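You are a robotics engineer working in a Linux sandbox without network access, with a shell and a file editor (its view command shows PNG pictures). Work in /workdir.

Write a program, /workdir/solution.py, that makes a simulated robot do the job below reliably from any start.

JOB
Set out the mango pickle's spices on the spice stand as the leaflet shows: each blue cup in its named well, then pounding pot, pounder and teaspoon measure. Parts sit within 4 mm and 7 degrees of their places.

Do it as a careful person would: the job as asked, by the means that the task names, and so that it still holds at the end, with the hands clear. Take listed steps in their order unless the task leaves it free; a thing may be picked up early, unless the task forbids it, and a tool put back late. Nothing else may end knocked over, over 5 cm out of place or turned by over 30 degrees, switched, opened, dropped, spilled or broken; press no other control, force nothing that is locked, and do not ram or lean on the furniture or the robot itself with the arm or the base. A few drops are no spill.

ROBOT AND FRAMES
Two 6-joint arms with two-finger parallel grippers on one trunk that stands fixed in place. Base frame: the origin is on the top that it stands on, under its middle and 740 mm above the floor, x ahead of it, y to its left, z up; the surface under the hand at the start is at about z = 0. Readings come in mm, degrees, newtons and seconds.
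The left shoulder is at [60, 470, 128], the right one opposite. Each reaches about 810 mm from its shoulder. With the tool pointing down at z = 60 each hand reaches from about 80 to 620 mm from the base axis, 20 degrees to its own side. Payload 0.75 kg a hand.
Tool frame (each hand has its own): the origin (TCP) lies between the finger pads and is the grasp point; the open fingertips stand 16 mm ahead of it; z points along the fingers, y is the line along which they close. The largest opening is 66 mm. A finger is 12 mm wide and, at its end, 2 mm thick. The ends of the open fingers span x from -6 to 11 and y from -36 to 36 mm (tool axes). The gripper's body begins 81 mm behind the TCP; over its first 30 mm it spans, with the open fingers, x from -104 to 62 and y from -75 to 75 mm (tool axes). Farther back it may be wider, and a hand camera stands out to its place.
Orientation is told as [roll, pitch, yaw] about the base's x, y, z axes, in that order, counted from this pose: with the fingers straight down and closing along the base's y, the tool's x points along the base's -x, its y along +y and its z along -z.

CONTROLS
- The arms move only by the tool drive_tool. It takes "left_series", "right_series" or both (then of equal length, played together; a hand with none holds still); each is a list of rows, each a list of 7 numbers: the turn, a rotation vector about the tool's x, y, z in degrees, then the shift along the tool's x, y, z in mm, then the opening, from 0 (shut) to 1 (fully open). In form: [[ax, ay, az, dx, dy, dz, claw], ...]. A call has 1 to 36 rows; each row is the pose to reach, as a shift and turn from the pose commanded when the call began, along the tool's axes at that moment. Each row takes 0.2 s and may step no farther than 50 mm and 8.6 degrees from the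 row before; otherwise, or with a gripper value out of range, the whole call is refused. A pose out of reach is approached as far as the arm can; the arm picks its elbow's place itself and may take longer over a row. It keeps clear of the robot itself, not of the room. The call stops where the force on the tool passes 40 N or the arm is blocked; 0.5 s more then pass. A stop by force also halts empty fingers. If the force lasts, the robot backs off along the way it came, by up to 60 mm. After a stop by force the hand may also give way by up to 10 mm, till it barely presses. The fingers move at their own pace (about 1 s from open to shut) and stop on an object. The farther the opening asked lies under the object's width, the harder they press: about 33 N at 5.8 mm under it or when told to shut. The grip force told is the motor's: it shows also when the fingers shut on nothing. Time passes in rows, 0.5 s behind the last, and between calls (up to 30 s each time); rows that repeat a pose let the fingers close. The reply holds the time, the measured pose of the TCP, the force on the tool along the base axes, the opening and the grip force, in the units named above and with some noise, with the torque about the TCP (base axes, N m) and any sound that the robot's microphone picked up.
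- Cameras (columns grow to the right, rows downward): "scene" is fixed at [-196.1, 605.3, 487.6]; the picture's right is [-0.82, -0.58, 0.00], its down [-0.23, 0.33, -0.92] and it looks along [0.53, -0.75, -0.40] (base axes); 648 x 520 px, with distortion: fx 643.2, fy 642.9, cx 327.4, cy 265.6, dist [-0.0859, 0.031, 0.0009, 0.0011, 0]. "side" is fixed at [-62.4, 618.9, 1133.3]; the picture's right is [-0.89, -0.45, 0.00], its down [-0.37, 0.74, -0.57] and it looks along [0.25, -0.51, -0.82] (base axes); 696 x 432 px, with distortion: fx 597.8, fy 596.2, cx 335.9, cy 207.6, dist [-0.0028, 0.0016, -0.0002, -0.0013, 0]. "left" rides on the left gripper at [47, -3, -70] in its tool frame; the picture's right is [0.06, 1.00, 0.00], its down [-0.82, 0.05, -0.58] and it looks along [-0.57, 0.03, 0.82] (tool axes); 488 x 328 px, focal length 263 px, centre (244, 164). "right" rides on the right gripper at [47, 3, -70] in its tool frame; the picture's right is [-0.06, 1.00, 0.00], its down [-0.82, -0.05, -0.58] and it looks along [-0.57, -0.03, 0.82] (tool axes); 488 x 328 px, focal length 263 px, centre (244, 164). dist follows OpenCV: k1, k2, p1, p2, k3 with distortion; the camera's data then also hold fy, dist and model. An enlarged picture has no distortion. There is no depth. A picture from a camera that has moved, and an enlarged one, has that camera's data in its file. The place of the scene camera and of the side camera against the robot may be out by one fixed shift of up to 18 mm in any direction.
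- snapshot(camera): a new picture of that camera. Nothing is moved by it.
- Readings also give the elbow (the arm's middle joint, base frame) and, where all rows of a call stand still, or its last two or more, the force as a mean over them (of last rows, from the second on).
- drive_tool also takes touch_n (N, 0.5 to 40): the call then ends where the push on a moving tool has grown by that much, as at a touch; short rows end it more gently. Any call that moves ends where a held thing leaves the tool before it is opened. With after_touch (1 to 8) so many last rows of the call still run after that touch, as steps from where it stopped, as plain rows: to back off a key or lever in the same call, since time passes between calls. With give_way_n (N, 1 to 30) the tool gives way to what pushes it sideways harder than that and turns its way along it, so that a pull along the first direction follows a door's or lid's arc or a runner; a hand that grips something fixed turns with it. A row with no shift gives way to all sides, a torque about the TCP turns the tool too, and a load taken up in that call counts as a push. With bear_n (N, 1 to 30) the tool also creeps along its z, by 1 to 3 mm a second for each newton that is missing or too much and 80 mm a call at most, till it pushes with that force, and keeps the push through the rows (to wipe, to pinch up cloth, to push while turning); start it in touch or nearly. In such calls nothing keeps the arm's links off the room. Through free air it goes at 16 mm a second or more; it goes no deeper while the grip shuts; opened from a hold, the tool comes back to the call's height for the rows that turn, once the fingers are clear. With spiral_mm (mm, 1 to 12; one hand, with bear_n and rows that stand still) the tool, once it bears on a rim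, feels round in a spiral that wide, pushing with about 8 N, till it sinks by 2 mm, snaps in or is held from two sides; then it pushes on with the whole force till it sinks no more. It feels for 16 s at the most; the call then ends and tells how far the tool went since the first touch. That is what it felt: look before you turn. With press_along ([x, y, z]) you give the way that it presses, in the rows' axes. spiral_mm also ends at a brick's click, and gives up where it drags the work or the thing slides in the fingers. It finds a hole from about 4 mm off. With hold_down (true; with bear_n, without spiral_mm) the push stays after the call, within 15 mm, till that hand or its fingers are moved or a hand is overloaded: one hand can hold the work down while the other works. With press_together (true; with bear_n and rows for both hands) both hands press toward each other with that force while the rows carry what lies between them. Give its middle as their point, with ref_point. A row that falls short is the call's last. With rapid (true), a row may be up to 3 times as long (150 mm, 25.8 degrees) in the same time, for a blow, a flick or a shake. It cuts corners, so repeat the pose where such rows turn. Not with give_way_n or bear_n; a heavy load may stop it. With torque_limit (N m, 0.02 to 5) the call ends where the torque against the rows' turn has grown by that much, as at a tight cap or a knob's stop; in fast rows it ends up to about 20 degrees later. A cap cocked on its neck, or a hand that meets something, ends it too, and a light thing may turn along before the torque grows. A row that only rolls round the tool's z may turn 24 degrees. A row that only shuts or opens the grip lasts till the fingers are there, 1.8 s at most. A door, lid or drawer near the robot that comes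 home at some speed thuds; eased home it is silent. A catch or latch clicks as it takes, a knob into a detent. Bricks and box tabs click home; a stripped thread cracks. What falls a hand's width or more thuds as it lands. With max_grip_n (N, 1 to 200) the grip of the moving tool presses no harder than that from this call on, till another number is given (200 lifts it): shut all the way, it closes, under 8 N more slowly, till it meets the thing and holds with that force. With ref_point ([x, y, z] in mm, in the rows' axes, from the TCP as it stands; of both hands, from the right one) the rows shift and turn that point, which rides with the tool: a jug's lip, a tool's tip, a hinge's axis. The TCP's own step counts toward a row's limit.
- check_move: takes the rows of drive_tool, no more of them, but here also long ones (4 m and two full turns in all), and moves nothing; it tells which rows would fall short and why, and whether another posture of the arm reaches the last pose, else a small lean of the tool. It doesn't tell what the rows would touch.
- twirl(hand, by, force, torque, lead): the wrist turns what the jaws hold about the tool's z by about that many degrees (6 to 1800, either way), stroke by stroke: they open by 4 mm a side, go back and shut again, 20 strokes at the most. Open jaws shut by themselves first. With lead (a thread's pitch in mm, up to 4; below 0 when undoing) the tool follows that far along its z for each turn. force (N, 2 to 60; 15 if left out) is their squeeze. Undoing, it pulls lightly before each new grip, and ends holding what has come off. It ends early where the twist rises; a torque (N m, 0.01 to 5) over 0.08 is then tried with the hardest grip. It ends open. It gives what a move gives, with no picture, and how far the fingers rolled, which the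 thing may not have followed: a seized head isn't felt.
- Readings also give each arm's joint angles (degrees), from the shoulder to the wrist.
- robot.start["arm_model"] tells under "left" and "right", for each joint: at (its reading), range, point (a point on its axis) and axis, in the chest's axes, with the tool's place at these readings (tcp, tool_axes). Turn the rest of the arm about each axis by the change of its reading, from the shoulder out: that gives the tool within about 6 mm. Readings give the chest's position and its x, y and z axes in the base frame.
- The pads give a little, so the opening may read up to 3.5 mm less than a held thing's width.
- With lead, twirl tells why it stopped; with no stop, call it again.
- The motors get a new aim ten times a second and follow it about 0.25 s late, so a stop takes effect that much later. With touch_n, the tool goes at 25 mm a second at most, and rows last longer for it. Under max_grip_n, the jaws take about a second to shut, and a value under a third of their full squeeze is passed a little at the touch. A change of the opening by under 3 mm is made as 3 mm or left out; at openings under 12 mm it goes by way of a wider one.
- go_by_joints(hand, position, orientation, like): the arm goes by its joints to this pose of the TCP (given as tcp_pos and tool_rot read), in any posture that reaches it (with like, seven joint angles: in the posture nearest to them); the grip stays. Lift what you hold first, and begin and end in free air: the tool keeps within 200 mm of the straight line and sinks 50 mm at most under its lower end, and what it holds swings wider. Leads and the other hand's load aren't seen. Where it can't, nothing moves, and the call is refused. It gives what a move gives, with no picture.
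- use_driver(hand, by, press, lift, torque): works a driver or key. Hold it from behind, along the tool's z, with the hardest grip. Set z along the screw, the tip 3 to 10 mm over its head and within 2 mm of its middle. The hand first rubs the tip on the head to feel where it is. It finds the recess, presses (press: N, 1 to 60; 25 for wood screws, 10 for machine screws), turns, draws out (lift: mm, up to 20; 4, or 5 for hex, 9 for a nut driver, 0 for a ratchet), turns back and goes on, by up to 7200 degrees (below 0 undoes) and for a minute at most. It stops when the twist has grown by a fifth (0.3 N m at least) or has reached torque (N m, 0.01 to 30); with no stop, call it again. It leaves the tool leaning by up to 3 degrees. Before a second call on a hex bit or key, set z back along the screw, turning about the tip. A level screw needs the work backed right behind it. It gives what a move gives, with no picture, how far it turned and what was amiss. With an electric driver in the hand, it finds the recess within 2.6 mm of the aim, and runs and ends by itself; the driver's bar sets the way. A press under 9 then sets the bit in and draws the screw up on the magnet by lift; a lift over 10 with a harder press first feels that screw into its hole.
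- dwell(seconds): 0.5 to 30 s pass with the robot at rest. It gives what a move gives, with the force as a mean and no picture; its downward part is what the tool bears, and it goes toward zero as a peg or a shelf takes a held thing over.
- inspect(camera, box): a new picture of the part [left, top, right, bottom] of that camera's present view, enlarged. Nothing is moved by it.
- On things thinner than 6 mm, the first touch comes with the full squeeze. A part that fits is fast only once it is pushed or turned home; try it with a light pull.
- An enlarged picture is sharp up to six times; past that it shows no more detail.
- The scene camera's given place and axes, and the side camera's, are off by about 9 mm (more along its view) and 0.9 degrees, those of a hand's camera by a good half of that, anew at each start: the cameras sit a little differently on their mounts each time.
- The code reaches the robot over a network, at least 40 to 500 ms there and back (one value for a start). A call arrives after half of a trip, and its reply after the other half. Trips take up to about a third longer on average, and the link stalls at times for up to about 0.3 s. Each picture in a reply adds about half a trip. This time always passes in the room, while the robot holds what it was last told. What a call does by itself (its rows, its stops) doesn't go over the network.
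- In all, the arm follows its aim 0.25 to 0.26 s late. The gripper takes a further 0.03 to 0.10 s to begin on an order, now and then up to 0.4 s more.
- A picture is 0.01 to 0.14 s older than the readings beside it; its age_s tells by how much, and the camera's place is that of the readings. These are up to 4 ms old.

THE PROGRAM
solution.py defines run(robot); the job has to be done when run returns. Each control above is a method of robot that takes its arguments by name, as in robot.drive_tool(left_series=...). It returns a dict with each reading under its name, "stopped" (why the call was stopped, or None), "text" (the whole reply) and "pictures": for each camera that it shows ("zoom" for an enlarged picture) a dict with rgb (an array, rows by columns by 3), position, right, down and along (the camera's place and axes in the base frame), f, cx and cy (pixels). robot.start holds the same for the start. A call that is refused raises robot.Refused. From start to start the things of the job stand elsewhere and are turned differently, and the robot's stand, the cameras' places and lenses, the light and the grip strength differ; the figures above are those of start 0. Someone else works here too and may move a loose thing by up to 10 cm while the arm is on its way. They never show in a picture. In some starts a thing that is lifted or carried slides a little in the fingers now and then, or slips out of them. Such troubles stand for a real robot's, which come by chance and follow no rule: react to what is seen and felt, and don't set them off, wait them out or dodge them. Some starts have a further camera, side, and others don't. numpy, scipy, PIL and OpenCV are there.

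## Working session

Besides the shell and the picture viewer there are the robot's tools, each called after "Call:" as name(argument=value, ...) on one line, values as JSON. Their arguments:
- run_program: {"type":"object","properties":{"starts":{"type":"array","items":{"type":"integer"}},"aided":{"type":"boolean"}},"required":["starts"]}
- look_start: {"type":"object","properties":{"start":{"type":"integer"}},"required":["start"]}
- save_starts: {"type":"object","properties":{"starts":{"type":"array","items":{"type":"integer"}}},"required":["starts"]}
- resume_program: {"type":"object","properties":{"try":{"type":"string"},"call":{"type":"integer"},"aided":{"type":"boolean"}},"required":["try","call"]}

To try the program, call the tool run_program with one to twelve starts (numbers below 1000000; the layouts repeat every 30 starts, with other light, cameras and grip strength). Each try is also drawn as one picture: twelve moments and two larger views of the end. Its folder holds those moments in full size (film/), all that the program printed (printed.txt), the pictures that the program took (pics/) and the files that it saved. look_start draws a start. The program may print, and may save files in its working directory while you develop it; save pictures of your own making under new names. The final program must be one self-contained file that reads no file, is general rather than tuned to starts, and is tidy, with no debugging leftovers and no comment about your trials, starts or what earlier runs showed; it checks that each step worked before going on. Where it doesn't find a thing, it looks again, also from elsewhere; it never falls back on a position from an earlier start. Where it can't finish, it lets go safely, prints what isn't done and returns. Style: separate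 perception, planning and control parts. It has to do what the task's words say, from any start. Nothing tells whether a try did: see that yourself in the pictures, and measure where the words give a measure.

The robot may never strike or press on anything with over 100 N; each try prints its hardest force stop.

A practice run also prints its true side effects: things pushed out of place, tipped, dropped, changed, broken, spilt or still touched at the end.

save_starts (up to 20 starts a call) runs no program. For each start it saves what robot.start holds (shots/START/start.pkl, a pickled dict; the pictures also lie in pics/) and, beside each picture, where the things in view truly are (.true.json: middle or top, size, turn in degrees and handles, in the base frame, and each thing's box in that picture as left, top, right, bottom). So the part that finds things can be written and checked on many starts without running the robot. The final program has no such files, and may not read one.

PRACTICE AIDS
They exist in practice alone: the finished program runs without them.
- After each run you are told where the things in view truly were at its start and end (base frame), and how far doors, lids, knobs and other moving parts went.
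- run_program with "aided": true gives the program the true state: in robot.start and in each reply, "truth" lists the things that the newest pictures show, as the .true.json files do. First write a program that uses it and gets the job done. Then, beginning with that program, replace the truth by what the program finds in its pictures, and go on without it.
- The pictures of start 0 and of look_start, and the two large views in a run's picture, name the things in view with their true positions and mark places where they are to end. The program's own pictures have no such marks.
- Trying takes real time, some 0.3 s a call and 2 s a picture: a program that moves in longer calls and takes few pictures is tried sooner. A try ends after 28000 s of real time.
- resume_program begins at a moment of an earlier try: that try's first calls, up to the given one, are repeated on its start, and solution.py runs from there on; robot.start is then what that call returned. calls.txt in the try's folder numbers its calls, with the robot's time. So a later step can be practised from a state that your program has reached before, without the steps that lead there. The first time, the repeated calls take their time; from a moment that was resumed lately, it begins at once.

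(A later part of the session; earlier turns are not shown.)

```bash
cd /workdir && cat src/c3_scene.py src/d_plan.py
```

```text
# ---- What is known of the scene ------------------------------------------------------

MOVE_RANGE = 130.0  # how far from its last known place a part that was moved is looked for


@dataclass(eq=False)
class Part:
    shape: object
    pose: np.ndarray
    name: str = ""
    tints: list = field(default_factory=list)  # a cup's contents: weight and tint from each picture
    label: Label = field(default_factory=Label)
    grip: np.ndarray = None  # while it is held, its pose in the tool frame
    sure: bool = True  # whether a picture has shown it since it was last touched or doubted
    seen_from: float = np.inf  # the distance from which its pose was measured

    @property
    def middle(self):
        return carry(self.pose, [(0, 0, self.shape.height / 2)])[0]


class Scene:
    """Keeps the calibration and the parts' poses up to date from the pictures."""

    def __init__(self, calibration):
        self.calibration, self.finder = calibration, StandFinder()
        self.parts, self.fixtures = [], []
        self.lost = None  # the last part that went missing
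        self.upset = set()  # the shapes of parts that went missing after being handled
        self.whites = {hand: [np.ones((1, 3))] for hand in HANDS}
        self.sightings = dict.fromkeys(HANDS, 0)  # how often each camera has made out the stand

    def obstacles(self):
        return self.parts + self.fixtures

    def part(self, name):
        return next((part for part in self.parts if part.name == name), None)

    def knows(self, part):
        """Whether the part has a name, and a part of that name has been found."""
        return bool(part.name and self.part(part.name))

    def held(self):
        return next((part for part in self.parts if part.grip is not None), None)

    def missing(self):
        return [name for name in ORDER if not self.part(name)]

    def lose(self, part):
        self.parts.remove(part)
        self.lost = part
        if not part.sure:
            self.upset.add(part.shape)

    def learn_mount(self, view):
        """Calibrate the camera's place on the hand; tells whether the fingers were made out."""
        def predict(state):
            return inv(self.calibration.mount(view.hand, state))
        fit = fit_fingers(view, self.calibration.expect(predict))
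        if fit.support > 0.7:
            self.calibration.update(predict, fit)
        return fit.support > 0.7

    def _stand_from(self, view):
        """The stand's pose in this camera's frame, as a function of the calibration's state."""
        return lambda state: inv(self.calibration.camera(view.hand, view.reading, state))

    def _doubt(self, view):
        """How far the point that the camera looks at may be from where it is thought to be."""
        ahead = rigid(position=(0, 0, 150))
        _, information = self.calibration.expect(
            lambda state: self.calibration.camera(view.hand, view.reading, state) @ ahead)
        return np.sqrt(np.trace(inv(information)[3:5, 3:5]))

    def register(self, view):
        """Give the view its pose, corrected on the stand where that is made out."""
        view.mask_fingers(self.calibration.mount(view.hand))
        self._pose(view)
        prior, doubt = self.calibration.expect(self._stand_from(view)), self._doubt(view)
        free = view.free_of(self.obstacles())
        if doubt < 4 or self.sightings[view.hand] >= 3:
            fit = fit_stand(view, free, prior[0], prior)
        else:
            fit = self.finder.find(view, free, prior[0], min(30 + 2 * doubt, 180))
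        if fit is not None and fit.matched > (10 if doubt < 2 else 25) and fit.support > 0.5:
            if not any(self.sightings.values()):
                self.calibration.seed_stand(self.calibration.stand() @ view.pose @ fit.pose)
            self.calibration.update(self._stand_from(view), fit)
            self.sightings[view.hand] += 1
            self._pose(view)

    def _pose(self, view):
        view.pose = self.calibration.camera(view.hand, view.reading)
        for part in self.parts:
            if part.grip is not None:
                part.pose = self.calibration.tool(view.hand, view.reading) @ part.grip

    def observe(self, view):
        """Take in a picture; gives the parts whose poses it showed."""
        self.register(view)
        if self._doubt(view) > 12:
            return []
        self.whites[view.hand].append(board_colours(view))
        tint_view(view, np.median(np.concatenate(self.whites[view.hand]), 0))
        in_view = [part for part in self.parts if part.grip is not None or self._presence(view, part) is not None]
        seen = [part for part in in_view if self._track(view, part)]
        doubtful = [part for part in in_view if part not in seen and part.grip is None]
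        new = self._discover(view, seen, doubtful)
        for part in doubtful:
            moved = any(other.shape is part.shape and norm((other.pose - part.pose)[:3, 3]) < MOVE_RANGE
                        for other in new)
            if moved or (self._presence(view, part) or 0) < 0.15:
                self.lose(part)
        for part in seen + new:
            if part.shape is CUP and not toppled(part.pose):
                self._read_cup(view, part)
        self._name_parts()
        return seen + new

    def _clear_of_others(self, view, part):
        """The pixels where neither the fingers nor other parts can be taken for this one."""
        def depth(thing):
            return norm(carry(thing.pose, [(0, 0, thing.shape.height)]) - view.pose[:3, 3])
        return view.free_of([other for other in self.parts if other is not part and
                             (other.shape.material == part.shape.material or depth(other) < depth(part))], 2)

    def _presence(self, view, part):
        """How much of the part's place shows its material, or None if the picture cannot tell."""
        points, weights = part.shape.probes
        pixels = view.pixels(carry(part.pose, points[weights > 0]))
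        visible = shows(self._clear_of_others(view, part), pixels)
        if visible.mean() < 0.6 or not in_range(view, part.middle):
            return None
        return sample(cv2.dilate(view.materials[part.shape.material], np.ones((5, 5))), pixels[visible]).mean()

    def _track(self, view, part):
        """Follow a known part; tells whether it was made out."""
        tool, held = self.calibration.tool(view.hand, view.reading), part.grip is not None
        guesses = held_guesses(tool, part.grip) if held else resting_guesses(part.shape, part.pose, not part.sure)
        pose = best_fit(view, self._clear_of_others(view, part), part.shape, guesses)
        if pose is None:
            return False
        distance = max(norm(view.pose[:3, 3] - part.middle), 110)
        if held:
            part.pose, part.grip = pose, inv(tool) @ pose
        elif not part.sure or distance < 1.4 * part.seen_from or norm((pose - part.pose)[:2, 3]) > 5:
            part.pose, part.sure, part.seen_from = straightened(part.shape, pose), True, distance
        return True

    def _discover(self, view, seen, doubtful):
        """Add the parts that the picture shows where none was known.

        A part that was moved from a place out of view is known twice until that place is seen empty.
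        """
        known, new = [part for part in self.parts if part not in doubtful], []
        for shape in (CUP, POT, SPOON, POUNDER):
            total = list(SHAPES.values()).count(shape)
            unseen = [part for part in known if part.shape is shape and part not in seen]
            upset = shape in self.upset
            wanted = total - sum(part.shape is shape for part in known)
            leans = [0] * bool(wanted or unseen) + [LYING] * (upset and wanted > 0 and shape is not SPOON)
            free = view.free_of(known, 2)
            for guess in [pose for lean in leans for pose in likely_poses(view, free, shape, wanted + 2, lean)]:
                if wanted + any(norm((part.pose - guess)[:2, 3]) < MOVE_RANGE for part in unseen) <= 0:
                    continue
                pose = best_fit(view, view.free_of(known, 1), shape, resting_guesses(shape, guess, upset), True)
                if pose is None or any(other.shape.distance(carry(inv(other.pose) @ pose, shape.skin)).min() < -4
                                       for other in known):
                    continue
                part = Part(shape, straightened(shape, pose))
                for group in (new, known, self.parts):
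                    group.append(part)
                if shape is POUNDER and not self.fixtures:
                    self.fixtures.append(Part(HOLDER, part.pose))
                wanted -= 1
        return new

    def _read_cup(self, view, cup):
        free = self._clear_of_others(view, cup)
        tint = spice_tint(view, free, cup.pose)
        if tint is not None:
            cup.tints.append((norm((cup.pose - view.pose)[:3, 3]) ** -2, tint))
        if cup.grip is None:
            cup.label.add(view, free, cup.pose)
            bearing, cup.label.doubt = cup.label.estimate(yaw_of(cup.pose) + np.pi)
            cup.pose = cup.pose @ upright((0, 0, 0), bearing - np.pi - yaw_of(cup.pose))

    def _name_parts(self):
        """Share the spices out by the cups' contents; once all cups are known, the others get what is left."""
        cups = [part for part in self.parts if part.shape is CUP]
        cups = [cup for cup in cups if cup.tints or len(cups) == len(SPICES)]
        misfit = np.zeros((len(cups), len(SPICES)))
        for row, cup in zip(misfit, cups):
            if cup.tints:
                weights, tints = zip(*cup.tints)
                row[:] = norm(np.average(tints, 0, weights) - list(SPICE_TINT.values()), axis=1)
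        for cup, spice in zip(*linear_sum_assignment(misfit)):
            cups[cup].name = SPICES[spice]
        for part, name in itertools.product(self.parts, ORDER[len(SPICES):]):
            if part.shape is SHAPES[name]:
                part.name = name


# ======================================================================================
# Planning: clearance, postures, viewpoints, grasps and routes
# ======================================================================================

GRIPPER_BODY = np.vstack([lattice(np.linspace(-24, 24, 4), np.linspace(-77, 77, 12), (-74,)),
                          lattice((38, 52, 66), (-14, 0, 14), (-58, -85)),
                          lattice((-38, -53, -68), np.linspace(-30, 30, 5), (-90,)),
                          lattice((-85, -104, -120), np.linspace(-35, 35, 5), (-88, -150)),
                          lattice((-45, 45), (-45, 45), (-150, -215))])
FINGER_DEPTHS = np.array([16, 10, 4, -2, -8, -14, -23, -33, -42, -52])
MAST = Turned([(52, 0), (52, 60), (40, 61), (40, 110), (22, 111), (22, 220)])
TURRET = Turned([(100, 0), (100, 10), (60, 11), (60, 85), (45, 86), (45, 190)])
POSTS = [(MAST, (0, 0, 0))] + [(TURRET, (*shoulder[:2], 0)) for shoulder in SHOULDER.values()]
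RELAY_SPOTS = np.array([(-76, 36, STAND_TOP), (*POT_WELL, WELL_FLOOR), (0, -230, BOARD_TOP), (0, 220, BOARD_TOP)])
RELAY_COST = 4.0
# A toppled cup or pot is set down on one of these spots with so little lean that it settles on its foot.
RIGHTING_SPOTS = np.vstack([RELAY_SPOTS[0], lattice((-80, -27, 27, 80), (-295, -245, -195, 195, 245, 295), (BOARD_TOP,))])
RIGHTING_LEAN = 20 * DEG
# Where there is little room, the hand comes at the spoon leaning to one side; the spoon rolls as the fingers shut.
SPOON_LEANS = rigid(turn(0, np.array([-12, 12]) * DEG), (0, 0, 14.5)) @ rigid(position=(0, 0, -12))


def finger_points(opening):
    return np.vstack([finger_corners(opening, side, FINGER_DEPTHS) for side in (-1, 1)])


def hand_points(opening):
    return np.vstack([GRIPPER_BODY, finger_points(opening)])


def base_gap(hand, readings):
    """About how far a hand is from where the robot refuses to take it, for fear of meeting the arm's base."""
    def gap(points, top):
        return box_distance(carry(readings, points) - SHOULDER[hand] * [1, 1, 0], [27, 21, top]).min(-1)
    return np.minimum(gap(finger_points(FULL_OPENING), 55) - 85, gap(GRIPPER_BODY, -20) - 112)


def openings(shape):
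    """How wide the fingers are to come down round a part, and to let go of it."""
    return np.minimum(GRASPS[shape][1] + np.array([24, 10]), FULL_OPENING)


def headroom(shape):
    """How far above their grasp the fingers are clear of a standing part."""
    return shape.height - GRASPS[shape][0][2] + 20


def beyond(value, limit, scale):
    return (np.maximum(value - limit, 0) / scale) ** 2


@dataclass
class Hop:
    """One pick and place: the hand, how it holds the part, and where it sets it down."""
    cost: float
    hand: str
    grasp: np.ndarray  # the tool in the part's frame before the fingers shut
    hold: np.ndarray  # and after
    place: np.ndarray  # the part in the table frame


class Planner:
    """Chooses tool poses, all in the table frame, for the scene as it is known."""
    YAWS = np.arange(36) * 10 * DEG
    PITCHES = np.arange(-30, 31, 10) * DEG

    def __init__(self, calibration, scene):
        self.calibration, self.scene = calibration, scene
        self.shunned = {hand: [] for hand in HANDS}  # poses that did not work out for a hand

    # ---- Costs ----

    def gaps(self, tools, points, ignore=()):
        """The least distance from these points of the tool to each obstacle, for each tool pose."""
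        points = carry(tools, points)
        x, z = points[..., 0], points[..., 2]
        surfaces = np.min([z, box_distance(points, [*BOARD_HALF, BOARD_TOP]),
                           box_distance(points, [*STAND_HALF, STAND_TOP])], 0)
        leaflet = corner_distance(0.88 * (138 + 0.53 * z - x), z - 275)
        gaps = [surfaces, leaflet]
        gaps += [box_distance(points - [*peg, 0], [*PEG_HALF, PEG_TOP]) for peg in PEGS]
        gaps += [shape.distance(carry(self.calibration.stand(), points) - foot) - 8 for shape, foot in POSTS]
        gaps += [part.shape.distance(carry(inv(part.pose), points))
                 for part in self.scene.obstacles() if part not in ignore]
        return np.stack([gap.min(-1) for gap in gaps], -1)

    def crowding(self, tools, points, least, scale, ignore=()):
        """A cost that grows as the hand nears things, and is infinite within the least gap."""
        gaps = self.gaps(tools, points, ignore) - least
        return np.where(gaps.min(-1) < 0, np.inf, 15 * np.exp(-np.maximum(gaps, 0) / scale).sum(-1))

    def strain(self, hand, tools):
        """A cost that grows as the arm nears its limits, and is infinite beyond them."""
        readings = self.calibration.reading_for(hand, tools)
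        span = norm(wrist_from_shoulder(hand, readings), axis=-1)
        waist, shoulder, elbow, twist, bend, roll = np.moveaxis(inverse_kinematics(hand, readings), -1, 0)
        lean = (lean_limit(hand, waist, self.calibration.stand()) - shoulder) / DEG
        limits = [(span, 540, 590), (np.abs(waist) / DEG, 125, 160), (lean, -7, -1.5), (elbow / DEG, 155, 172),
                  (np.abs(twist) / DEG, 45, 100), (bend / DEG, 110, 122), (-bend / DEG, -35, -15),
                  (np.abs(roll) / DEG, 135, 166)]
        cost = sum(4 * beyond(value, easy, hard - easy) for value, easy, hard in limits)
        cost = cost + beyond(-base_gap(hand, readings), -18, 10)
        for pose in self.shunned[hand]:
            cost = cost + 30 * np.exp(-((to_twist(inv(pose) @ tools) / np.repeat([15 * DEG, 30], 3)) ** 2).sum(-1))
        return np.where(np.any([value > hard for value, _, hard in limits], 0), np.inf, cost)

    # ---- Viewpoints ----

    def viewpoint(self, hand, tool, target, distance, slant, bearing=None):
        """The cost and tool pose of the best look at a target.

        The camera is to be about that far off, slant from the vertical, and at that
        bearing from the target if one is given.
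        """
        yaw, pitch, far = lattice(self.YAWS, self.PITCHES[1:], distance * np.array([1, 1.25, 1.55, 1.9])).T
        tools = tool_pose((0, 0, 0), yaw, pitch)
        cameras = tools @ self.calibration.mount(hand)
        above_axis = np.clip(35 * DEG - pitch - slant, 0, 17 * DEG)
        sight = np.cos(above_axis)[:, None] * cameras[:, :3, 2] - np.sin(above_axis)[:, None] * cameras[:, :3, 1]
        tools[:, :3, 3] = target - far[:, None] * sight - cameras[:, :3, 3]
        cost = (self.strain(hand, tools) + self.crowding(tools, hand_points(FULL_OPENING), 18, 3)
                + 3 * np.log(far / distance) + ((np.arccos(-sight[:, 2]) - slant) / (12 * DEG)) ** 2
                + 0.5 * (pitch / (20 * DEG)) ** 2 + 0.15 * np.abs(wrap(yaw - tool_angles(tool)[0]))
                + np.where(tools[:, 2, 3] > 290, np.inf, 0))
        if bearing is not None:
            cost += (wrap(yaw + np.pi - bearing) / (25 * DEG)) ** 2
        return cost.min(), tools[cost.argmin()]

    # ---- Grasps ----

    def _holds(self, part):
        point = np.array(GRASPS[part.shape][0])
        if part.shape is SPOON:  # taken the other way round, it is held by its middle, so that its bowl stays in view
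            pitches = np.arange(-40, 41, 5) * DEG
            tools = np.concatenate([tool_pose(point, 0, pitches), tool_pose((5, 0, point[2]), np.pi, pitches[6:])])
        elif toppled(part.pose):
            pitches = np.r_[40:66:5, 90] * DEG
            tools = np.concatenate([tool_pose(point, 0, -pitches), tool_pose(point, np.pi, pitches)])
        else:
            tools = tool_pose(point, *lattice(self.YAWS, self.PITCHES).T)
        return tools @ rigid(position=-PAD)

    def _stance(self, hand, part, places, holds, opening):
        """The cost of standing with each hold (columns) round the part at each place (rows)."""
        tools = (places[:, None] @ holds).reshape(-1, 4, 4)
        _, first, index = np.unique(tools.reshape(-1, 16).round(3) + 0.0, True, True, axis=0)
        tools = tools[first]
        cost = (np.maximum(self.strain(hand, tools), self.strain(hand, raised(tools, 30)))
                + (np.arccos(np.clip(-tools[:, 2, 2], -1, 1)) / (18 * DEG)) ** 2)
        able = np.isfinite(cost)
        if able.any():
            cost[able] += (self.crowding(tools[able], finger_points(opening), 0.5, 2.5, [part])
                           + self.crowding(tools[able], GRIPPER_BODY, 3, 5, [part]))
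        return cost[index].reshape(len(places), -1)

    def _turns(self, part, spot, lean=0.0):
        """The part on this spot at every yaw, beginning with its present one."""
        return upright(spot, yaw_of(part.pose) + self.YAWS) @ tipped(part.shape, lean)

    def _clear_places(self, part, spots, lean=0.0):
        places = np.concatenate([self._turns(part, spot, lean) for spot in spots])
        for other in self.scene.obstacles():
            if other is not part:
                places = places[other.shape.distance(carry(inv(other.pose) @ places, part.shape.skin)).min(-1) > 8]
        return places

    def _goals(self, part):
        if toppled(part.pose) and part.shape is not POUNDER:
            return self._clear_places(part, RIGHTING_SPOTS, RIGHTING_LEAN)
        place = PLACES[part.name]
        return place[None] if part.shape in (CUP, SPOON) else self._turns(part, place[:3, 3])

    def _relays(self, part):
        """Clear places where the part may wait for another grasp."""
        if toppled(part.pose):
            return self._clear_places(part, RIGHTING_SPOTS[1:], LYING)
        if part.shape is POUNDER:
            return np.concatenate([self._turns(part, spot.pose[:3, 3]) for spot in self.scene.fixtures])
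        spots = [*RELAY_SPOTS[2:]] if part.shape is SPOON else [*RELAY_SPOTS, PLACES[part.name][:3, 3]]
        return self._clear_places(part, spots)

    def _turning(self, part, places):
        return 0.15 * np.abs(wrap(yaw_of(places) - yaw_of(part.pose)))[:, None]

    def hop(self, part):
        """The best next pick and place to bring the part to its place, by way of a relay if need be."""
        holds, goals, (wide, narrow) = self._holds(part), self._goals(part), openings(part.shape)
        start = raised(part.pose, max(support_height(part.pose[:2, 3]) - part.pose[2, 3], 0))
        leans = np.array([np.eye(4), *(SPOON_LEANS if part.shape is SPOON else ())])
        leaning = {hand: self._stance(hand, part, start @ leans, holds, wide) + 2 * (lean_of(leans) > 0)[:, None]
                   for hand in HANDS}
        pick = {hand: costs.min(0) for hand, costs in leaning.items()}
        finish = {hand: self._stance(hand, part, goals, holds, narrow) for hand in HANDS}
        options = [(hand, goals, pick[hand] + finish[hand]) for hand in HANDS]
        relays = self._relays(part)
        if len(relays) and min(costs.min() for _, _, costs in options) > RELAY_COST:
            wait = {hand: self._stance(hand, part, relays, holds, wide) for hand in HANDS}
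            onward = np.min([(wait[hand] + finish[hand].min(0)).min(1) for hand in HANDS], 0)[:, None]
            options += [(hand, relays, pick[hand] + wait[hand] + onward + RELAY_COST) for hand in HANDS]
        hops = []
        for hand, places, costs in options:
            costs = costs + self._turning(part, places)
            place, hold = np.unravel_index(costs.argmin(), costs.shape)
            lean = leans[leaning[hand][:, hold].argmin()]
            hops.append(Hop(costs.min(), hand, lean @ holds[hold], holds[hold], places[place]))
        return min(hops, key=lambda hop: hop.cost)

    def release_costs(self, hand, part, places):
        """The cost of letting go at each place, for the part as it now sits in the hand."""
        return self._stance(hand, part, places, inv(part.grip)[None], openings(part.shape)[1])[:, 0]

    def refuge(self, hand, part):
        """A place near by where the held part can be set down, or None."""
        places = self._relays(part)
        if not len(places):
            return None
        costs = (self.release_costs(hand, part, raised(places, 4)) + self._turning(part, places)[:, 0]
                 + norm((places - part.pose)[:, :2, 3], axis=1) / 50)
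        return places[costs.argmin()] if np.isfinite(costs.min()) else None

    # ---- Routes ----

    def _polar(self, hand, tool):
        """A tool pose as the wrist's radius and angle about the shoulder, height and three turns."""
        wrist = wrist_from_shoulder(hand, self.calibration.stand() @ tool)
        waist, (yaw, pitch, roll) = np.arctan2(wrist[1], wrist[0]), tool_angles(tool)
        last_joint = inverse_kinematics(hand, self.calibration.reading_for(hand, tool))[5]
        return np.array([norm(wrist[:2]), waist, tool[2, 3], wrap(yaw - waist + last_joint) - last_joint, pitch, roll])

    def sweep(self, hand, start, goal):
        """Tool poses from start to goal, the wrist swinging about the shoulder."""
        ends = [self._polar(hand, tool) for tool in (start, goal)]
        change = ends[1] - ends[0]
        count = 2 + int(max(norm(goal[:3, 3] - start[:3, 3]) / 8, abs(change[1] + change[3]) / (4 * DEG)))
        radius, waist, height, twist, pitch, roll = np.linspace(*ends, count).T
        tools = tool_pose((0, 0, 0), waist + twist, pitch, roll)
        wrists = SHOULDER[hand] + radius[:, None] * np.c_[np.cos(waist), np.sin(waist), np.zeros(count)]
        tools[:, :3, 3] = carry(inv(self.calibration.stand()), wrists) + HAND_LENGTH * tools[:, :3, 2]
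        tools[:, 2, 3] = height
        return self._reachable(hand, tools)

    def _reachable(self, hand, tools):
        readings = self.calibration.reading_for(hand, tools)
        return self.calibration.tool(hand, within_reach(hand, readings, self.calibration.stand()))

    def _clearances(self, hand, path, points, ignore):
        """The gaps along a path, with the one to the arm's base as a last column."""
        return np.c_[self.gaps(path, points, ignore), base_gap(hand, self.calibration.reading_for(hand, path))]

    def route(self, hand, start, goal, points, margin, ignore=()):
        """Poses up from start, across as low as is clear by the margin, and down to goal; or None."""
        for height in np.arange(min(start[2, 3], goal[2, 3], 300), 301, 8):
            first, last = (self._reachable(hand, raised(tool, max(height - tool[2, 3], 0))) for tool in (start, goal))
            across = self.sweep(hand, first, last)
            if self._clearances(hand, across, points, ignore).min() < margin:
                continue
            up, down = self.sweep(hand, start, first), self.sweep(hand, goal, last)
            if all((gaps > np.minimum(gaps[0] - 2, margin / 2)).all()
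                   for gaps in (self._clearances(hand, leg, points, ignore) for leg in (up, down))):
                return np.concatenate([up, across, down[::-1]])
        return None
```

```bash
cd /workdir && cat src/e_control.py src/f_job.py
```

```text
# ======================================================================================
# Control: moving soft, sticky arms to true poses
# ======================================================================================

class Setback(Exception):
    """A step that did not work out, with the tool pose that had better not be tried again, if any."""

    def __init__(self, reason, pose=None):
        super().__init__(reason)
        self.pose = pose


def read_pose(reply, hand):
    roll, pitch, yaw = np.array(reply[f"{hand}_tool_rot"]) * DEG
    return tool_pose(reply[f"{hand}_tcp_pos"], yaw, pitch, roll)


class Play:
    """Learns how far each joint stays behind its command: sag, and friction against its motion."""
    SAG = np.array([0, -1.0, -1.0, 0, 0, 0]) * DEG
    FRICTION = np.array([0.25, 0.55, 0.45, 0.13, 0.06, 0.28]) * DEG
    SCATTER = np.array([[0.09], [0.12], [0.2], [0.14], [0.2], [0.16]]) * DEG

    def __init__(self):
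        self.terms = np.c_[self.SAG, np.zeros(6), self.FRICTION]
        self.covariance = np.tile(np.diag([0.5, 0.2, 0.15]) ** 2 * DEG ** 2, (6, 1, 1))

    @staticmethod
    def _causes(joints, sense):
        return np.stack(np.broadcast_arrays(gravity_load(joints), 1.0, sense), -1)

    def lag(self, joints, sense):
        return (self._causes(joints, sense) * self.terms).sum(-1)

    def forget(self, amount):
        """Allow for a change of posture or load."""
        self.covariance += np.diag([0.0, 1.0, 0.3]) * amount ** 2

    def learn(self, joints, sense, lag, which):
        causes = self._causes(joints, sense)
        lever = np.einsum("jab,jb->ja", self.covariance, causes)
        gain = which[:, None] * lever / ((lever * causes).sum(1, keepdims=True) + self.SCATTER ** 2)
        self.terms = self.terms + gain * (lag - self.lag(joints, sense))[:, None]
        self.terms[:, 2] = np.maximum(self.terms[:, 2], 0)
        self.covariance = self.covariance - gain[:, :, None] * lever[:, None]


class Arm:
    """One arm with its gripper and camera. Poses are true ones, in the table frame."""

    def __init__(self, robot, hand, calibration):
        self.robot, self.hand, self.calibration = robot, hand, calibration
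        self.play, self.claw = Play(), 1.0
        self._take(robot.start)
        self.command = self.reading

    def _take(self, reply):
        self.reply, self.reading = reply, read_pose(reply, self.hand)
        self.opening = reply[f"{self.hand}_gripper_width"]
        self.calibration.note_posture(self.hand, self.reading)

    @property
    def pose(self):
        return self.calibration.tool(self.hand, self.reading)

    def _call(self, control, **arguments):
        try:
            return getattr(self.robot, control)(**arguments)
        except self.robot.Refused as refusal:
            raise Setback(f"{control} was refused: {refusal}") from refusal

    def wake(self):
        """Command a known pose close to the present one, so that later rows start from it."""
        command = within_reach(self.hand, raised(self.reading, 10), self.calibration.stand(), 575)
        with contextlib.suppress(Setback):
            self._take(self._call("go_by_joints", hand=self.hand, position=command[:3, 3].tolist(),
                                  orientation=(tool_angles(command)[::-1] / DEG).tolist(),
                                  like=self.reply[f"{self.hand}_joint angles"]))
            self.command = self.reading if self.reply["stopped"] else command

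    def picture(self):
        picture = self._call("snapshot", camera=self.hand)["pictures"][self.hand]
        return View(self.hand, picture, self.reading, self.opening)

    def _drive(self, commands, **options):
        """Send commanded poses of the base frame as rows."""
        for batch in np.array_split(commands, (len(commands) + 23) // 24):
            rows = np.c_[to_twist(inv(self.command) @ batch) / np.repeat([DEG, 1], 3), np.full(len(batch), self.claw)]
            self._take(self._call("drive_tool", **{f"{self.hand}_series": rows.tolist()}, **options))
            self.command = self.reading if self.reply["stopped"] else batch[-1]
            if self.reply["stopped"]:
                raise Setback(f"the {self.hand} arm stopped: {self.reply['stopped']}")
            if "out of reach" in self.reply["text"]:
                joints = inverse_kinematics(self.hand, self.reading)
                self.command = forward_kinematics(self.hand, joints + self.play.lag(joints, 0))
                return

    @staticmethod
    def _pace(readings, stride):
        """Poses along a path, one for each row, easing in and out."""
        steps = to_twist(inv(readings[:-1]) @ readings[1:])
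        lengths = np.maximum(norm(steps[:, 3:], axis=1) / stride, norm(steps[:, :3], axis=1) / (6 * DEG)) + 1e-6
        count = int(np.ceil(lengths.sum())) + 2
        speeds = np.minimum(np.minimum(np.arange(1, count + 1) / 2, np.arange(count, 0, -1) / 3), 1)
        marks = np.interp(np.cumsum(speeds) / speeds.sum() * lengths.sum(), np.r_[0, np.cumsum(lengths)],
                          np.arange(len(readings)))
        leg = np.minimum(marks.astype(int), len(steps) - 1)
        return readings[leg] @ from_twist(steps[leg] * (marks - leg)[:, None])

    def follow(self, path, stride=30.0, in_touch=False):
        """Go through these poses, leading each joint by its play."""
        readings = np.concatenate([[self.reading], self.calibration.reading_for(self.hand, np.asarray(path))])
        start, goals = (inverse_kinematics(self.hand, poses) for poses in (self.reading, self._pace(readings, stride)))
        commands, mark, sense = [], start, np.zeros(6)
        for goal in goals:
            moving = np.abs(goal - mark) > 0.04 * DEG
            sense, mark = np.where(moving, np.sign(goal - mark), sense), np.where(moving, goal, mark)
            commands.append(goal + self.play.lag(goal, sense))
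        way = np.concatenate([[self.command], forward_kinematics(self.hand, np.array(commands + commands[-1:]))])
        try:
            self._drive(way[1:])
        except Setback as setback:
            if "left the tool" in str(setback):
                raise
            self._back_off(way)
            raise Setback(str(setback), path[-1]) from setback
        if in_touch:
            return
        if norm((self.reading - readings[-1])[:3, 3]) > 20 or angle_between(self.reading, readings[-1]) > 5 * DEG:
            raise Setback(f"the {self.hand} hand fell short", path[-1])
        joints = inverse_kinematics(self.hand, self.reading)
        self.play.forget(0.015 * DEG + min(0.002 * norm(joints - start), 0.08 * DEG))
        self.play.learn(joints, sense, inverse_kinematics(self.hand, self.command) - joints, sense != 0)

    def _back_off(self, way):
        """Go back a few of the commanded poses that led here."""
        here = norm(inverse_kinematics(self.hand, way) - inverse_kinematics(self.hand, self.reading), axis=1).argmin()
        self._drive(self._pace(np.concatenate([[self.command], way[:max(here, 1)][::-1][:3]]), 15))

    def settle(self, goal, tolerance, point=FINGERTIP):
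        """Close in on a pose until this point of the tool is within the tolerance sideways."""
        for _ in range(6):
            miss = (carry(self.pose, [point]) - carry(goal, [point]))[0]
            if norm(miss[:2]) < tolerance and abs(miss[2]) < 1.2 and angle_between(self.pose, goal) < 0.7 * DEG:
                return
            self.follow([goal], 10)
        if norm(carry(self.pose, [point]) - carry(goal, [point])) > 4.5:
            raise Setback(f"the {self.hand} hand stopped short", goal)

    def rise(self, height, stride=12.0):
        """Go straight up, or as nearly so as the arm reaches."""
        reading = within_reach(self.hand, raised(self.reading, height), self.calibration.stand())
        self.follow([self.calibration.tool(self.hand, reading)], stride)

    def nudge_down(self, depth):
        """Lower the command a little, for a hand that friction has held back."""
        self._drive(np.array([raised(self.command, -depth)] * 2))

    def touch_down(self, depth):
        """Go straight down by this much, or till something is felt."""
        steps = np.linspace(0, -depth, int(abs(depth) / 5) + 3)[1:]
        self._drive(np.array([raised(self.command, step) for step in steps]), touch_n=12)

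    def set_opening(self, width, **options):
        self.claw = float(np.clip(width / FULL_OPENING, 0, 1))
        self._drive(np.array([self.command] * 6), **options)
        self.play.forget(0.2 * DEG)


# ======================================================================================
# The job
# ======================================================================================

STAND_GUESSES = ((250, -40, 0), (170, 0, 0), (340, -80, 0), (250, 60, 0), (250, -140, 0))  # base frame
BOARD_SPOTS = lattice((-60, 60), (230, -230, 0), (20,))
TABLE_SPOTS = np.vstack([lattice((-170,), (250, 110, -110, -250), (20,)), lattice((-60, 90), (370, -370), (20,))])
ATTEMPTS = 10
# How far a part may be shifted and turned from its place: when just set out, and when checked again later.
FIRST_CHECK, LATER_CHECK = (2.8, 3.5 * DEG), (3.6, 6 * DEG)


class Missing(Setback):
    """A part that a search from all sides did not find."""


def in_place(part, limits):
    place = PLACES[part.name]
    miss = (part.pose - place)[:3, 3]
    turned = 0 if part.shape in (POT, POUNDER) else wrap(yaw_of(part.pose) - yaw_of(place))
    return norm(miss[:2]) < limits[0] and abs(turned) < limits[1] and abs(miss[2]) < 4 and lean_of(part.pose) < 5 * DEG


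class Job:
    """Takes the leaflet's steps in order, with one hand at work and the other at rest."""

    def __init__(self, robot):
        start = robot.start
        self.calibration = Calibration({hand: nominal_mount(start["pictures"][hand], read_pose(start, hand))
                                        for hand in HANDS})
        self.calibration.seed_stand(upright(STAND_GUESSES[0]))
        self.scene = Scene(self.calibration)
        self.planner = Planner(self.calibration, self.scene)
        self.arms = {hand: Arm(robot, hand, self.calibration) for hand in HANDS}
        self.mounted = {hand: self.scene.learn_mount(View(hand, start["pictures"][hand], arm.reading, arm.opening))
                        for hand, arm in self.arms.items()}
        self.active = None  # the hand at work
        self.done = set()  # the parts that have been seen in their places

    # ---- Moving and looking ----

    def rest_pose(self, hand):
        return inv(self.calibration.stand()) @ tool_pose((330, 430 * SIDE[hand], 250), 0)

    def use(self, hand):
        """This hand's arm, once the other is out of its way; with None, both rest."""
        if self.active not in (None, hand):
            self.go(self.arms[self.active], self.rest_pose(self.active))
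        self.active = hand
        return self.arms.get(hand)

    def go(self, arm, goal):
        """Take the hand, with what it holds, to a pose by a clear route."""
        points, part = hand_points(arm.opening), self.scene.held()
        if part:
            part.pose = arm.pose @ part.grip
            points = np.vstack([points, carry(part.grip, part.shape.skin)])
        path = self.planner.route(arm.hand, arm.pose, goal, points, 10, [part])
        if path is None:
            raise Setback("there is no clear route", goal)
        arm.follow(path, 20 if part else 30)

    def look(self, arm):
        """Take a picture; gives the parts seen."""
        view = arm.picture()
        if not self.mounted[arm.hand]:
            self.mounted[arm.hand] = self.scene.learn_mount(view)
        return self.scene.observe(view)

    def view(self, target, distance, slant, bearing=None, hands=HANDS):
        """Look at a point with the hand that does so best, if any can; gives the parts seen."""
        options = {hand: self.planner.viewpoint(hand, self.arms[hand].pose, np.array(target), distance, slant, bearing)
                   for hand in hands}
        hand = min(hands, key=lambda hand: options[hand][0] + (0 if hand == self.active else 2))
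        return self.look_from(hand, options[hand][1]) if np.isfinite(options[hand][0]) else []

    def look_from(self, hand, pose):
        try:
            arm = self.use(hand)
            self.go(arm, pose)
            return self.look(arm)
        except Setback as setback:
            self.recover(setback)
            return []

    # ---- Getting to know the scene ----

    def prepare(self):
        for hand, arm in self.arms.items():
            arm.wake()
            arm.follow(self.planner.sweep(hand, arm.pose, self.rest_pose(hand)))
        self.find_stand()
        for hand in ("right", "left"):
            self.calibrate(hand)
            self.view((0, 230 * SIDE[hand], 20), 330, 10 * DEG, np.pi, [hand])
            self.view((0, 230 * SIDE[hand], 20), 300, 30 * DEG, -90 * DEG * SIDE[hand], [hand])

    def find_stand(self):
        for hand, guess in itertools.product(("right", "left"), STAND_GUESSES):
            goal = inv(self.calibration.stand()) @ tool_pose(np.add(guess, (0, -10, 260)), 0, 20 * DEG)
            if np.isfinite(self.planner.strain(hand, goal)):
                self.look_from(hand, goal)
                if self.scene.sightings[hand]:
                    return
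        raise Setback("the spice stand was not found")

    def calibrate(self, hand):
        """Look at the stand from several sides, till this arm's errors are known."""
        for slant, bearing in ((15, None), (30, 120), (30, 60), (20, 150), (20, 90), (10, 180), (35, 100)):
            self.view((0, 0, STAND_TOP), 250 if slant < 30 else 220, slant * DEG,
                      bearing and bearing * DEG * SIDE[hand], [hand])
            if self.scene.sightings[hand] >= 3 and self.mounted[hand] and bearing not in (None, 120):
                return
        raise Setback(f"the {hand} hand could not be calibrated")

    def search(self, name):
        """Look round for missing parts: once for any, and from all sides for those like the named one."""
        leads = [part.middle for part in self.scene.parts + [self.scene.lost] if part and not self.scene.knows(part)]
        looks = [(lead, 190, slant, bearing) for slant, bearing in ((20, None), (30, 90), (30, -90)) for lead in leads]
        looks += [(spot, 270, 15, None) for spot in BOARD_SPOTS]
        further = [(spot, 270, 15, None) for spot in TABLE_SPOTS]
        further += [(spot, 220, 30, bearing) for bearing in (90, -90, 180) for spot in BOARD_SPOTS]
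        for count, (spot, distance, slant, bearing) in enumerate(looks + further):
            if not any(count < len(looks) or SHAPES[other] is SHAPES[name] for other in self.scene.missing()):
                return
            self.view(spot, distance, slant * DEG, bearing and bearing * DEG)

    def locate(self, name):
        """The named part, once a picture has shown where it now is."""
        for bearing in (None, 90, -90, 180):
            part = self.scene.part(name)
            if part and not part.sure:
                self.view(part.middle, 160, 30 * DEG, bearing and bearing * DEG)
        if part in self.scene.parts and not part.sure:
            self.scene.lose(part)
        self.search(name)
        if name in self.scene.missing():
            raise Missing(f"the {name} was not found")
        return self.scene.part(name)

    def read_label(self, cup):
        """Walk the camera round a cup till it is clear which way its label faces."""
        for offset in (0, 0, 40, -40, 80, -80, 180):
            if cup.label.doubt < 2.2 * DEG:
                return
            cup.sure = cup in self.view(cup.middle + [0, 0, 6], 150, 38 * DEG, yaw_of(cup.pose) + np.pi + offset * DEG)
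            if cup not in self.scene.parts:
                raise Setback("it is no longer where it was")
        if cup.label.doubt > 6 * DEG:
            cup.label = Label()
            raise Setback("its label was not made out")

    # ---- Picking and placing ----

    def hover(self, arm, part, grasp):
        """Bring the open fingers over the part and look at it from there."""
        planned, wide = part.pose, openings(part.shape)[0]
        if abs(arm.opening - wide) > 3:
            arm.set_opening(wide)
        self.go(arm, raised(planned @ grasp, headroom(part.shape) + 28))
        self.look(arm)
        self.check_way(part, planned, grasp)

    def pick(self, arm, part, grasp, hold):
        """Come down round the part, correcting by sight on the way; grasp it and lift it clear."""
        name, planned = part.name, part.pose
        for height in (headroom(part.shape), 0):
            arm.settle(raised(part.pose @ grasp, height), 1.0)
            if part not in self.look(arm) or part.name != name:
                raise Setback("it is not seen between the fingers", planned @ grasp)
            self.check_way(part, planned, grasp)
            arm.settle(raised(part.pose @ grasp, height), 1.0)
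        part.grip, part.label, part.sure = inv(hold), Label(), False
        arm.set_opening(0, max_grip_n=GRASPS[part.shape][2])
        self.check_hold(arm, part)
        arm.rise(seat_depth(part.shape, part.pose) + 15, 8)

    def check_way(self, part, planned, grasp):
        """Make sure that the part is still about where the grasp was planned, with room for the fingers."""
        if (part not in self.scene.parts or norm(((part.pose - planned) @ grasp)[:3, 3]) > 12
                or angle_between(part.pose, planned) > 20 * DEG):
            raise Setback("it has moved")
        if self.planner.gaps(part.pose @ grasp, hand_points(openings(part.shape)[0]), [part]).min() < -2.5:
            raise Setback("something is in the way of the fingers")

    @staticmethod
    def holds(arm, part):
        return -6 < arm.opening - GRASPS[part.shape][1] < 4

    def check_hold(self, arm, part):
        if not self.holds(arm, part):
            raise Setback("it is not between the fingers")

    def align(self, arm, part, goal):
        """Bring the held part to a pose by sight, allowing for how it may have slid in the fingers."""
        for _ in range(4):
            self.look(arm)
            self.check_hold(arm, part)
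            if not np.isfinite(self.planner.release_costs(arm.hand, part, goal[None])):
                raise Setback("it has slid too far in the fingers")
            close = norm((part.pose - goal)[:3, 3]) < 4 and angle_between(part.pose, goal) < 3 * DEG
            arm.settle(goal @ inv(part.grip), 0.6, part.grip[:3, 3])
            if close:
                return

    def lower(self, arm, part, goal):
        """Lower the held part to a pose; tells whether it got there or came to bear on something."""
        arm.follow([goal @ inv(part.grip)], 4, in_touch=True)
        if (arm.pose @ part.grip)[2, 3] > goal[2, 3] + 2.2:
            arm.nudge_down(2.5)
        self.look(arm)
        self.check_hold(arm, part)
        return part.pose[2, 3] < goal[2, 3] + 3.2 and lean_of(inv(goal) @ part.pose) < 4 * DEG

    def put(self, arm, part, place):
        """Carry the held part over a place, try it gently in the opening, and let go once it is seated."""
        depth, aim = seat_depth(part.shape, place), place
        self.go(arm, raised(place, depth + 12) @ inv(part.grip))
        for _ in range(7):
            self.align(arm, part, raised(aim, depth + 4))
            entered = not depth or self.lower(arm, part, raised(aim, depth - 4.5))
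            if entered and self.lower(arm, part, raised(place, -0.5)):
                return self.let_go(arm, part)
            aim = shifted(aim, np.clip(0.6 * (place - part.pose)[:3, 3] * [1, 1, 0], -1, 1))
            arm.follow([raised(aim, depth + 7) @ inv(part.grip)], 6, in_touch=True)
        raise Setback("it does not go down into its place")

    def let_go(self, arm, part):
        part.grip, part.sure = None, False
        arm.set_opening(openings(part.shape)[1])
        arm.rise(headroom(part.shape) + 2)
        self.look(arm)
        arm.set_opening(FULL_OPENING)

    # ---- When a step does not work out ----

    def set_down(self, arm, part):
        """Put the held part on a clear place or, failing that, on whatever is under it."""
        place = self.planner.refuge(arm.hand, part)
        with contextlib.suppress(Setback):
            if place is not None:
                self.put(arm, part, place)
        if part.grip is not None and self.holds(arm, part):
            skin = carry(arm.pose @ part.grip, part.shape.skin)
            with contextlib.suppress(Setback):
                arm.touch_down((skin[:, 2] - support_height(skin[:, :2])).min())
            self.let_go(arm, part)

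    def recover(self, trouble):
        """Empty the working hand without dropping anything, and draw it back."""
        print(f"Setback: {trouble}.")
        arm, part = self.arms.get(self.active), self.scene.held()
        if trouble.pose is not None:
            self.planner.shunned[arm.hand].append(trouble.pose)
        if part and self.holds(arm, part):
            with contextlib.suppress(Setback):
                self.set_down(arm, part)
        if self.scene.held():
            spot = (arm.pose @ part.grip)[:2, 3]
            part.pose, part.grip, part.sure = upright((*spot, support_height(spot)), yaw_of(part.pose)), None, False
        if arm:
            with contextlib.suppress(Setback):
                if not arm.claw:
                    arm.set_opening(arm.opening + 12)
                arm.rise(np.clip(190 - arm.pose[2, 3], 1, 50))
                arm.set_opening(FULL_OPENING)
                arm.wake()

    # ---- The steps ----

    def examine(self, name, limits):
        """The named part, looked at closely enough to tell whether it is in its place."""
        part = self.locate(name)
        if not in_place(part, limits) and norm((part.pose - PLACES[name])[:3, 3]) < 20:
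            part.sure = False
            part = self.locate(name)
        if part.shape is CUP and not toppled(part.pose):
            self.read_label(part)
        return part

    def move(self, part, limits):
        """Take the part to its place or to a relay, unless a look from close by shows it in place."""
        hop = self.planner.hop(part)
        if not np.isfinite(hop.cost):
            raise Setback("no hand can take it to its place")
        arm = self.use(hop.hand)
        self.hover(arm, part, hop.grasp)
        if not in_place(part, limits):
            self.pick(arm, part, hop.grasp, hop.hold)
            self.put(arm, part, hop.place)

    def set_out(self, name):
        """See the part into its place; tells whether it was not there at first sight."""
        limits = LATER_CHECK if name in self.done else FIRST_CHECK
        self.done.discard(name)
        for attempt in range(ATTEMPTS + 1):
            try:
                part = self.examine(name, limits)
                if part.name != name:
                    continue
                if in_place(part, limits):
                    self.done.add(name)
                    return attempt > 0
                if attempt < ATTEMPTS:
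                    self.move(part, limits)
            except Missing:
                raise
            except Setback as setback:
                self.recover(setback)
                if self.scene.part(name):
                    self.scene.part(name).sure = False
        raise Setback(f"the {name} could not be brought to its place")

    def do(self):
        """Set out the parts in order, then go over them again till none needs moving."""
        self.prepare()
        for _ in range(3):
            if not any([self.set_out(name) for name in ORDER]):
                return
            for part in self.scene.parts:
                part.sure = False
            self.view((0, 0, STAND_TOP), 230, 15 * DEG)


def run(robot):
    job = Job(robot)
    try:
        job.do()
    except Setback as trouble:
        job.recover(trouble)
    with contextlib.suppress(Setback):
        job.use(None)
    undone = [name for name in ORDER if name not in job.done]
    print(f"Not in place: {', '.join(undone)}." if undone else "All parts are in place.")
```

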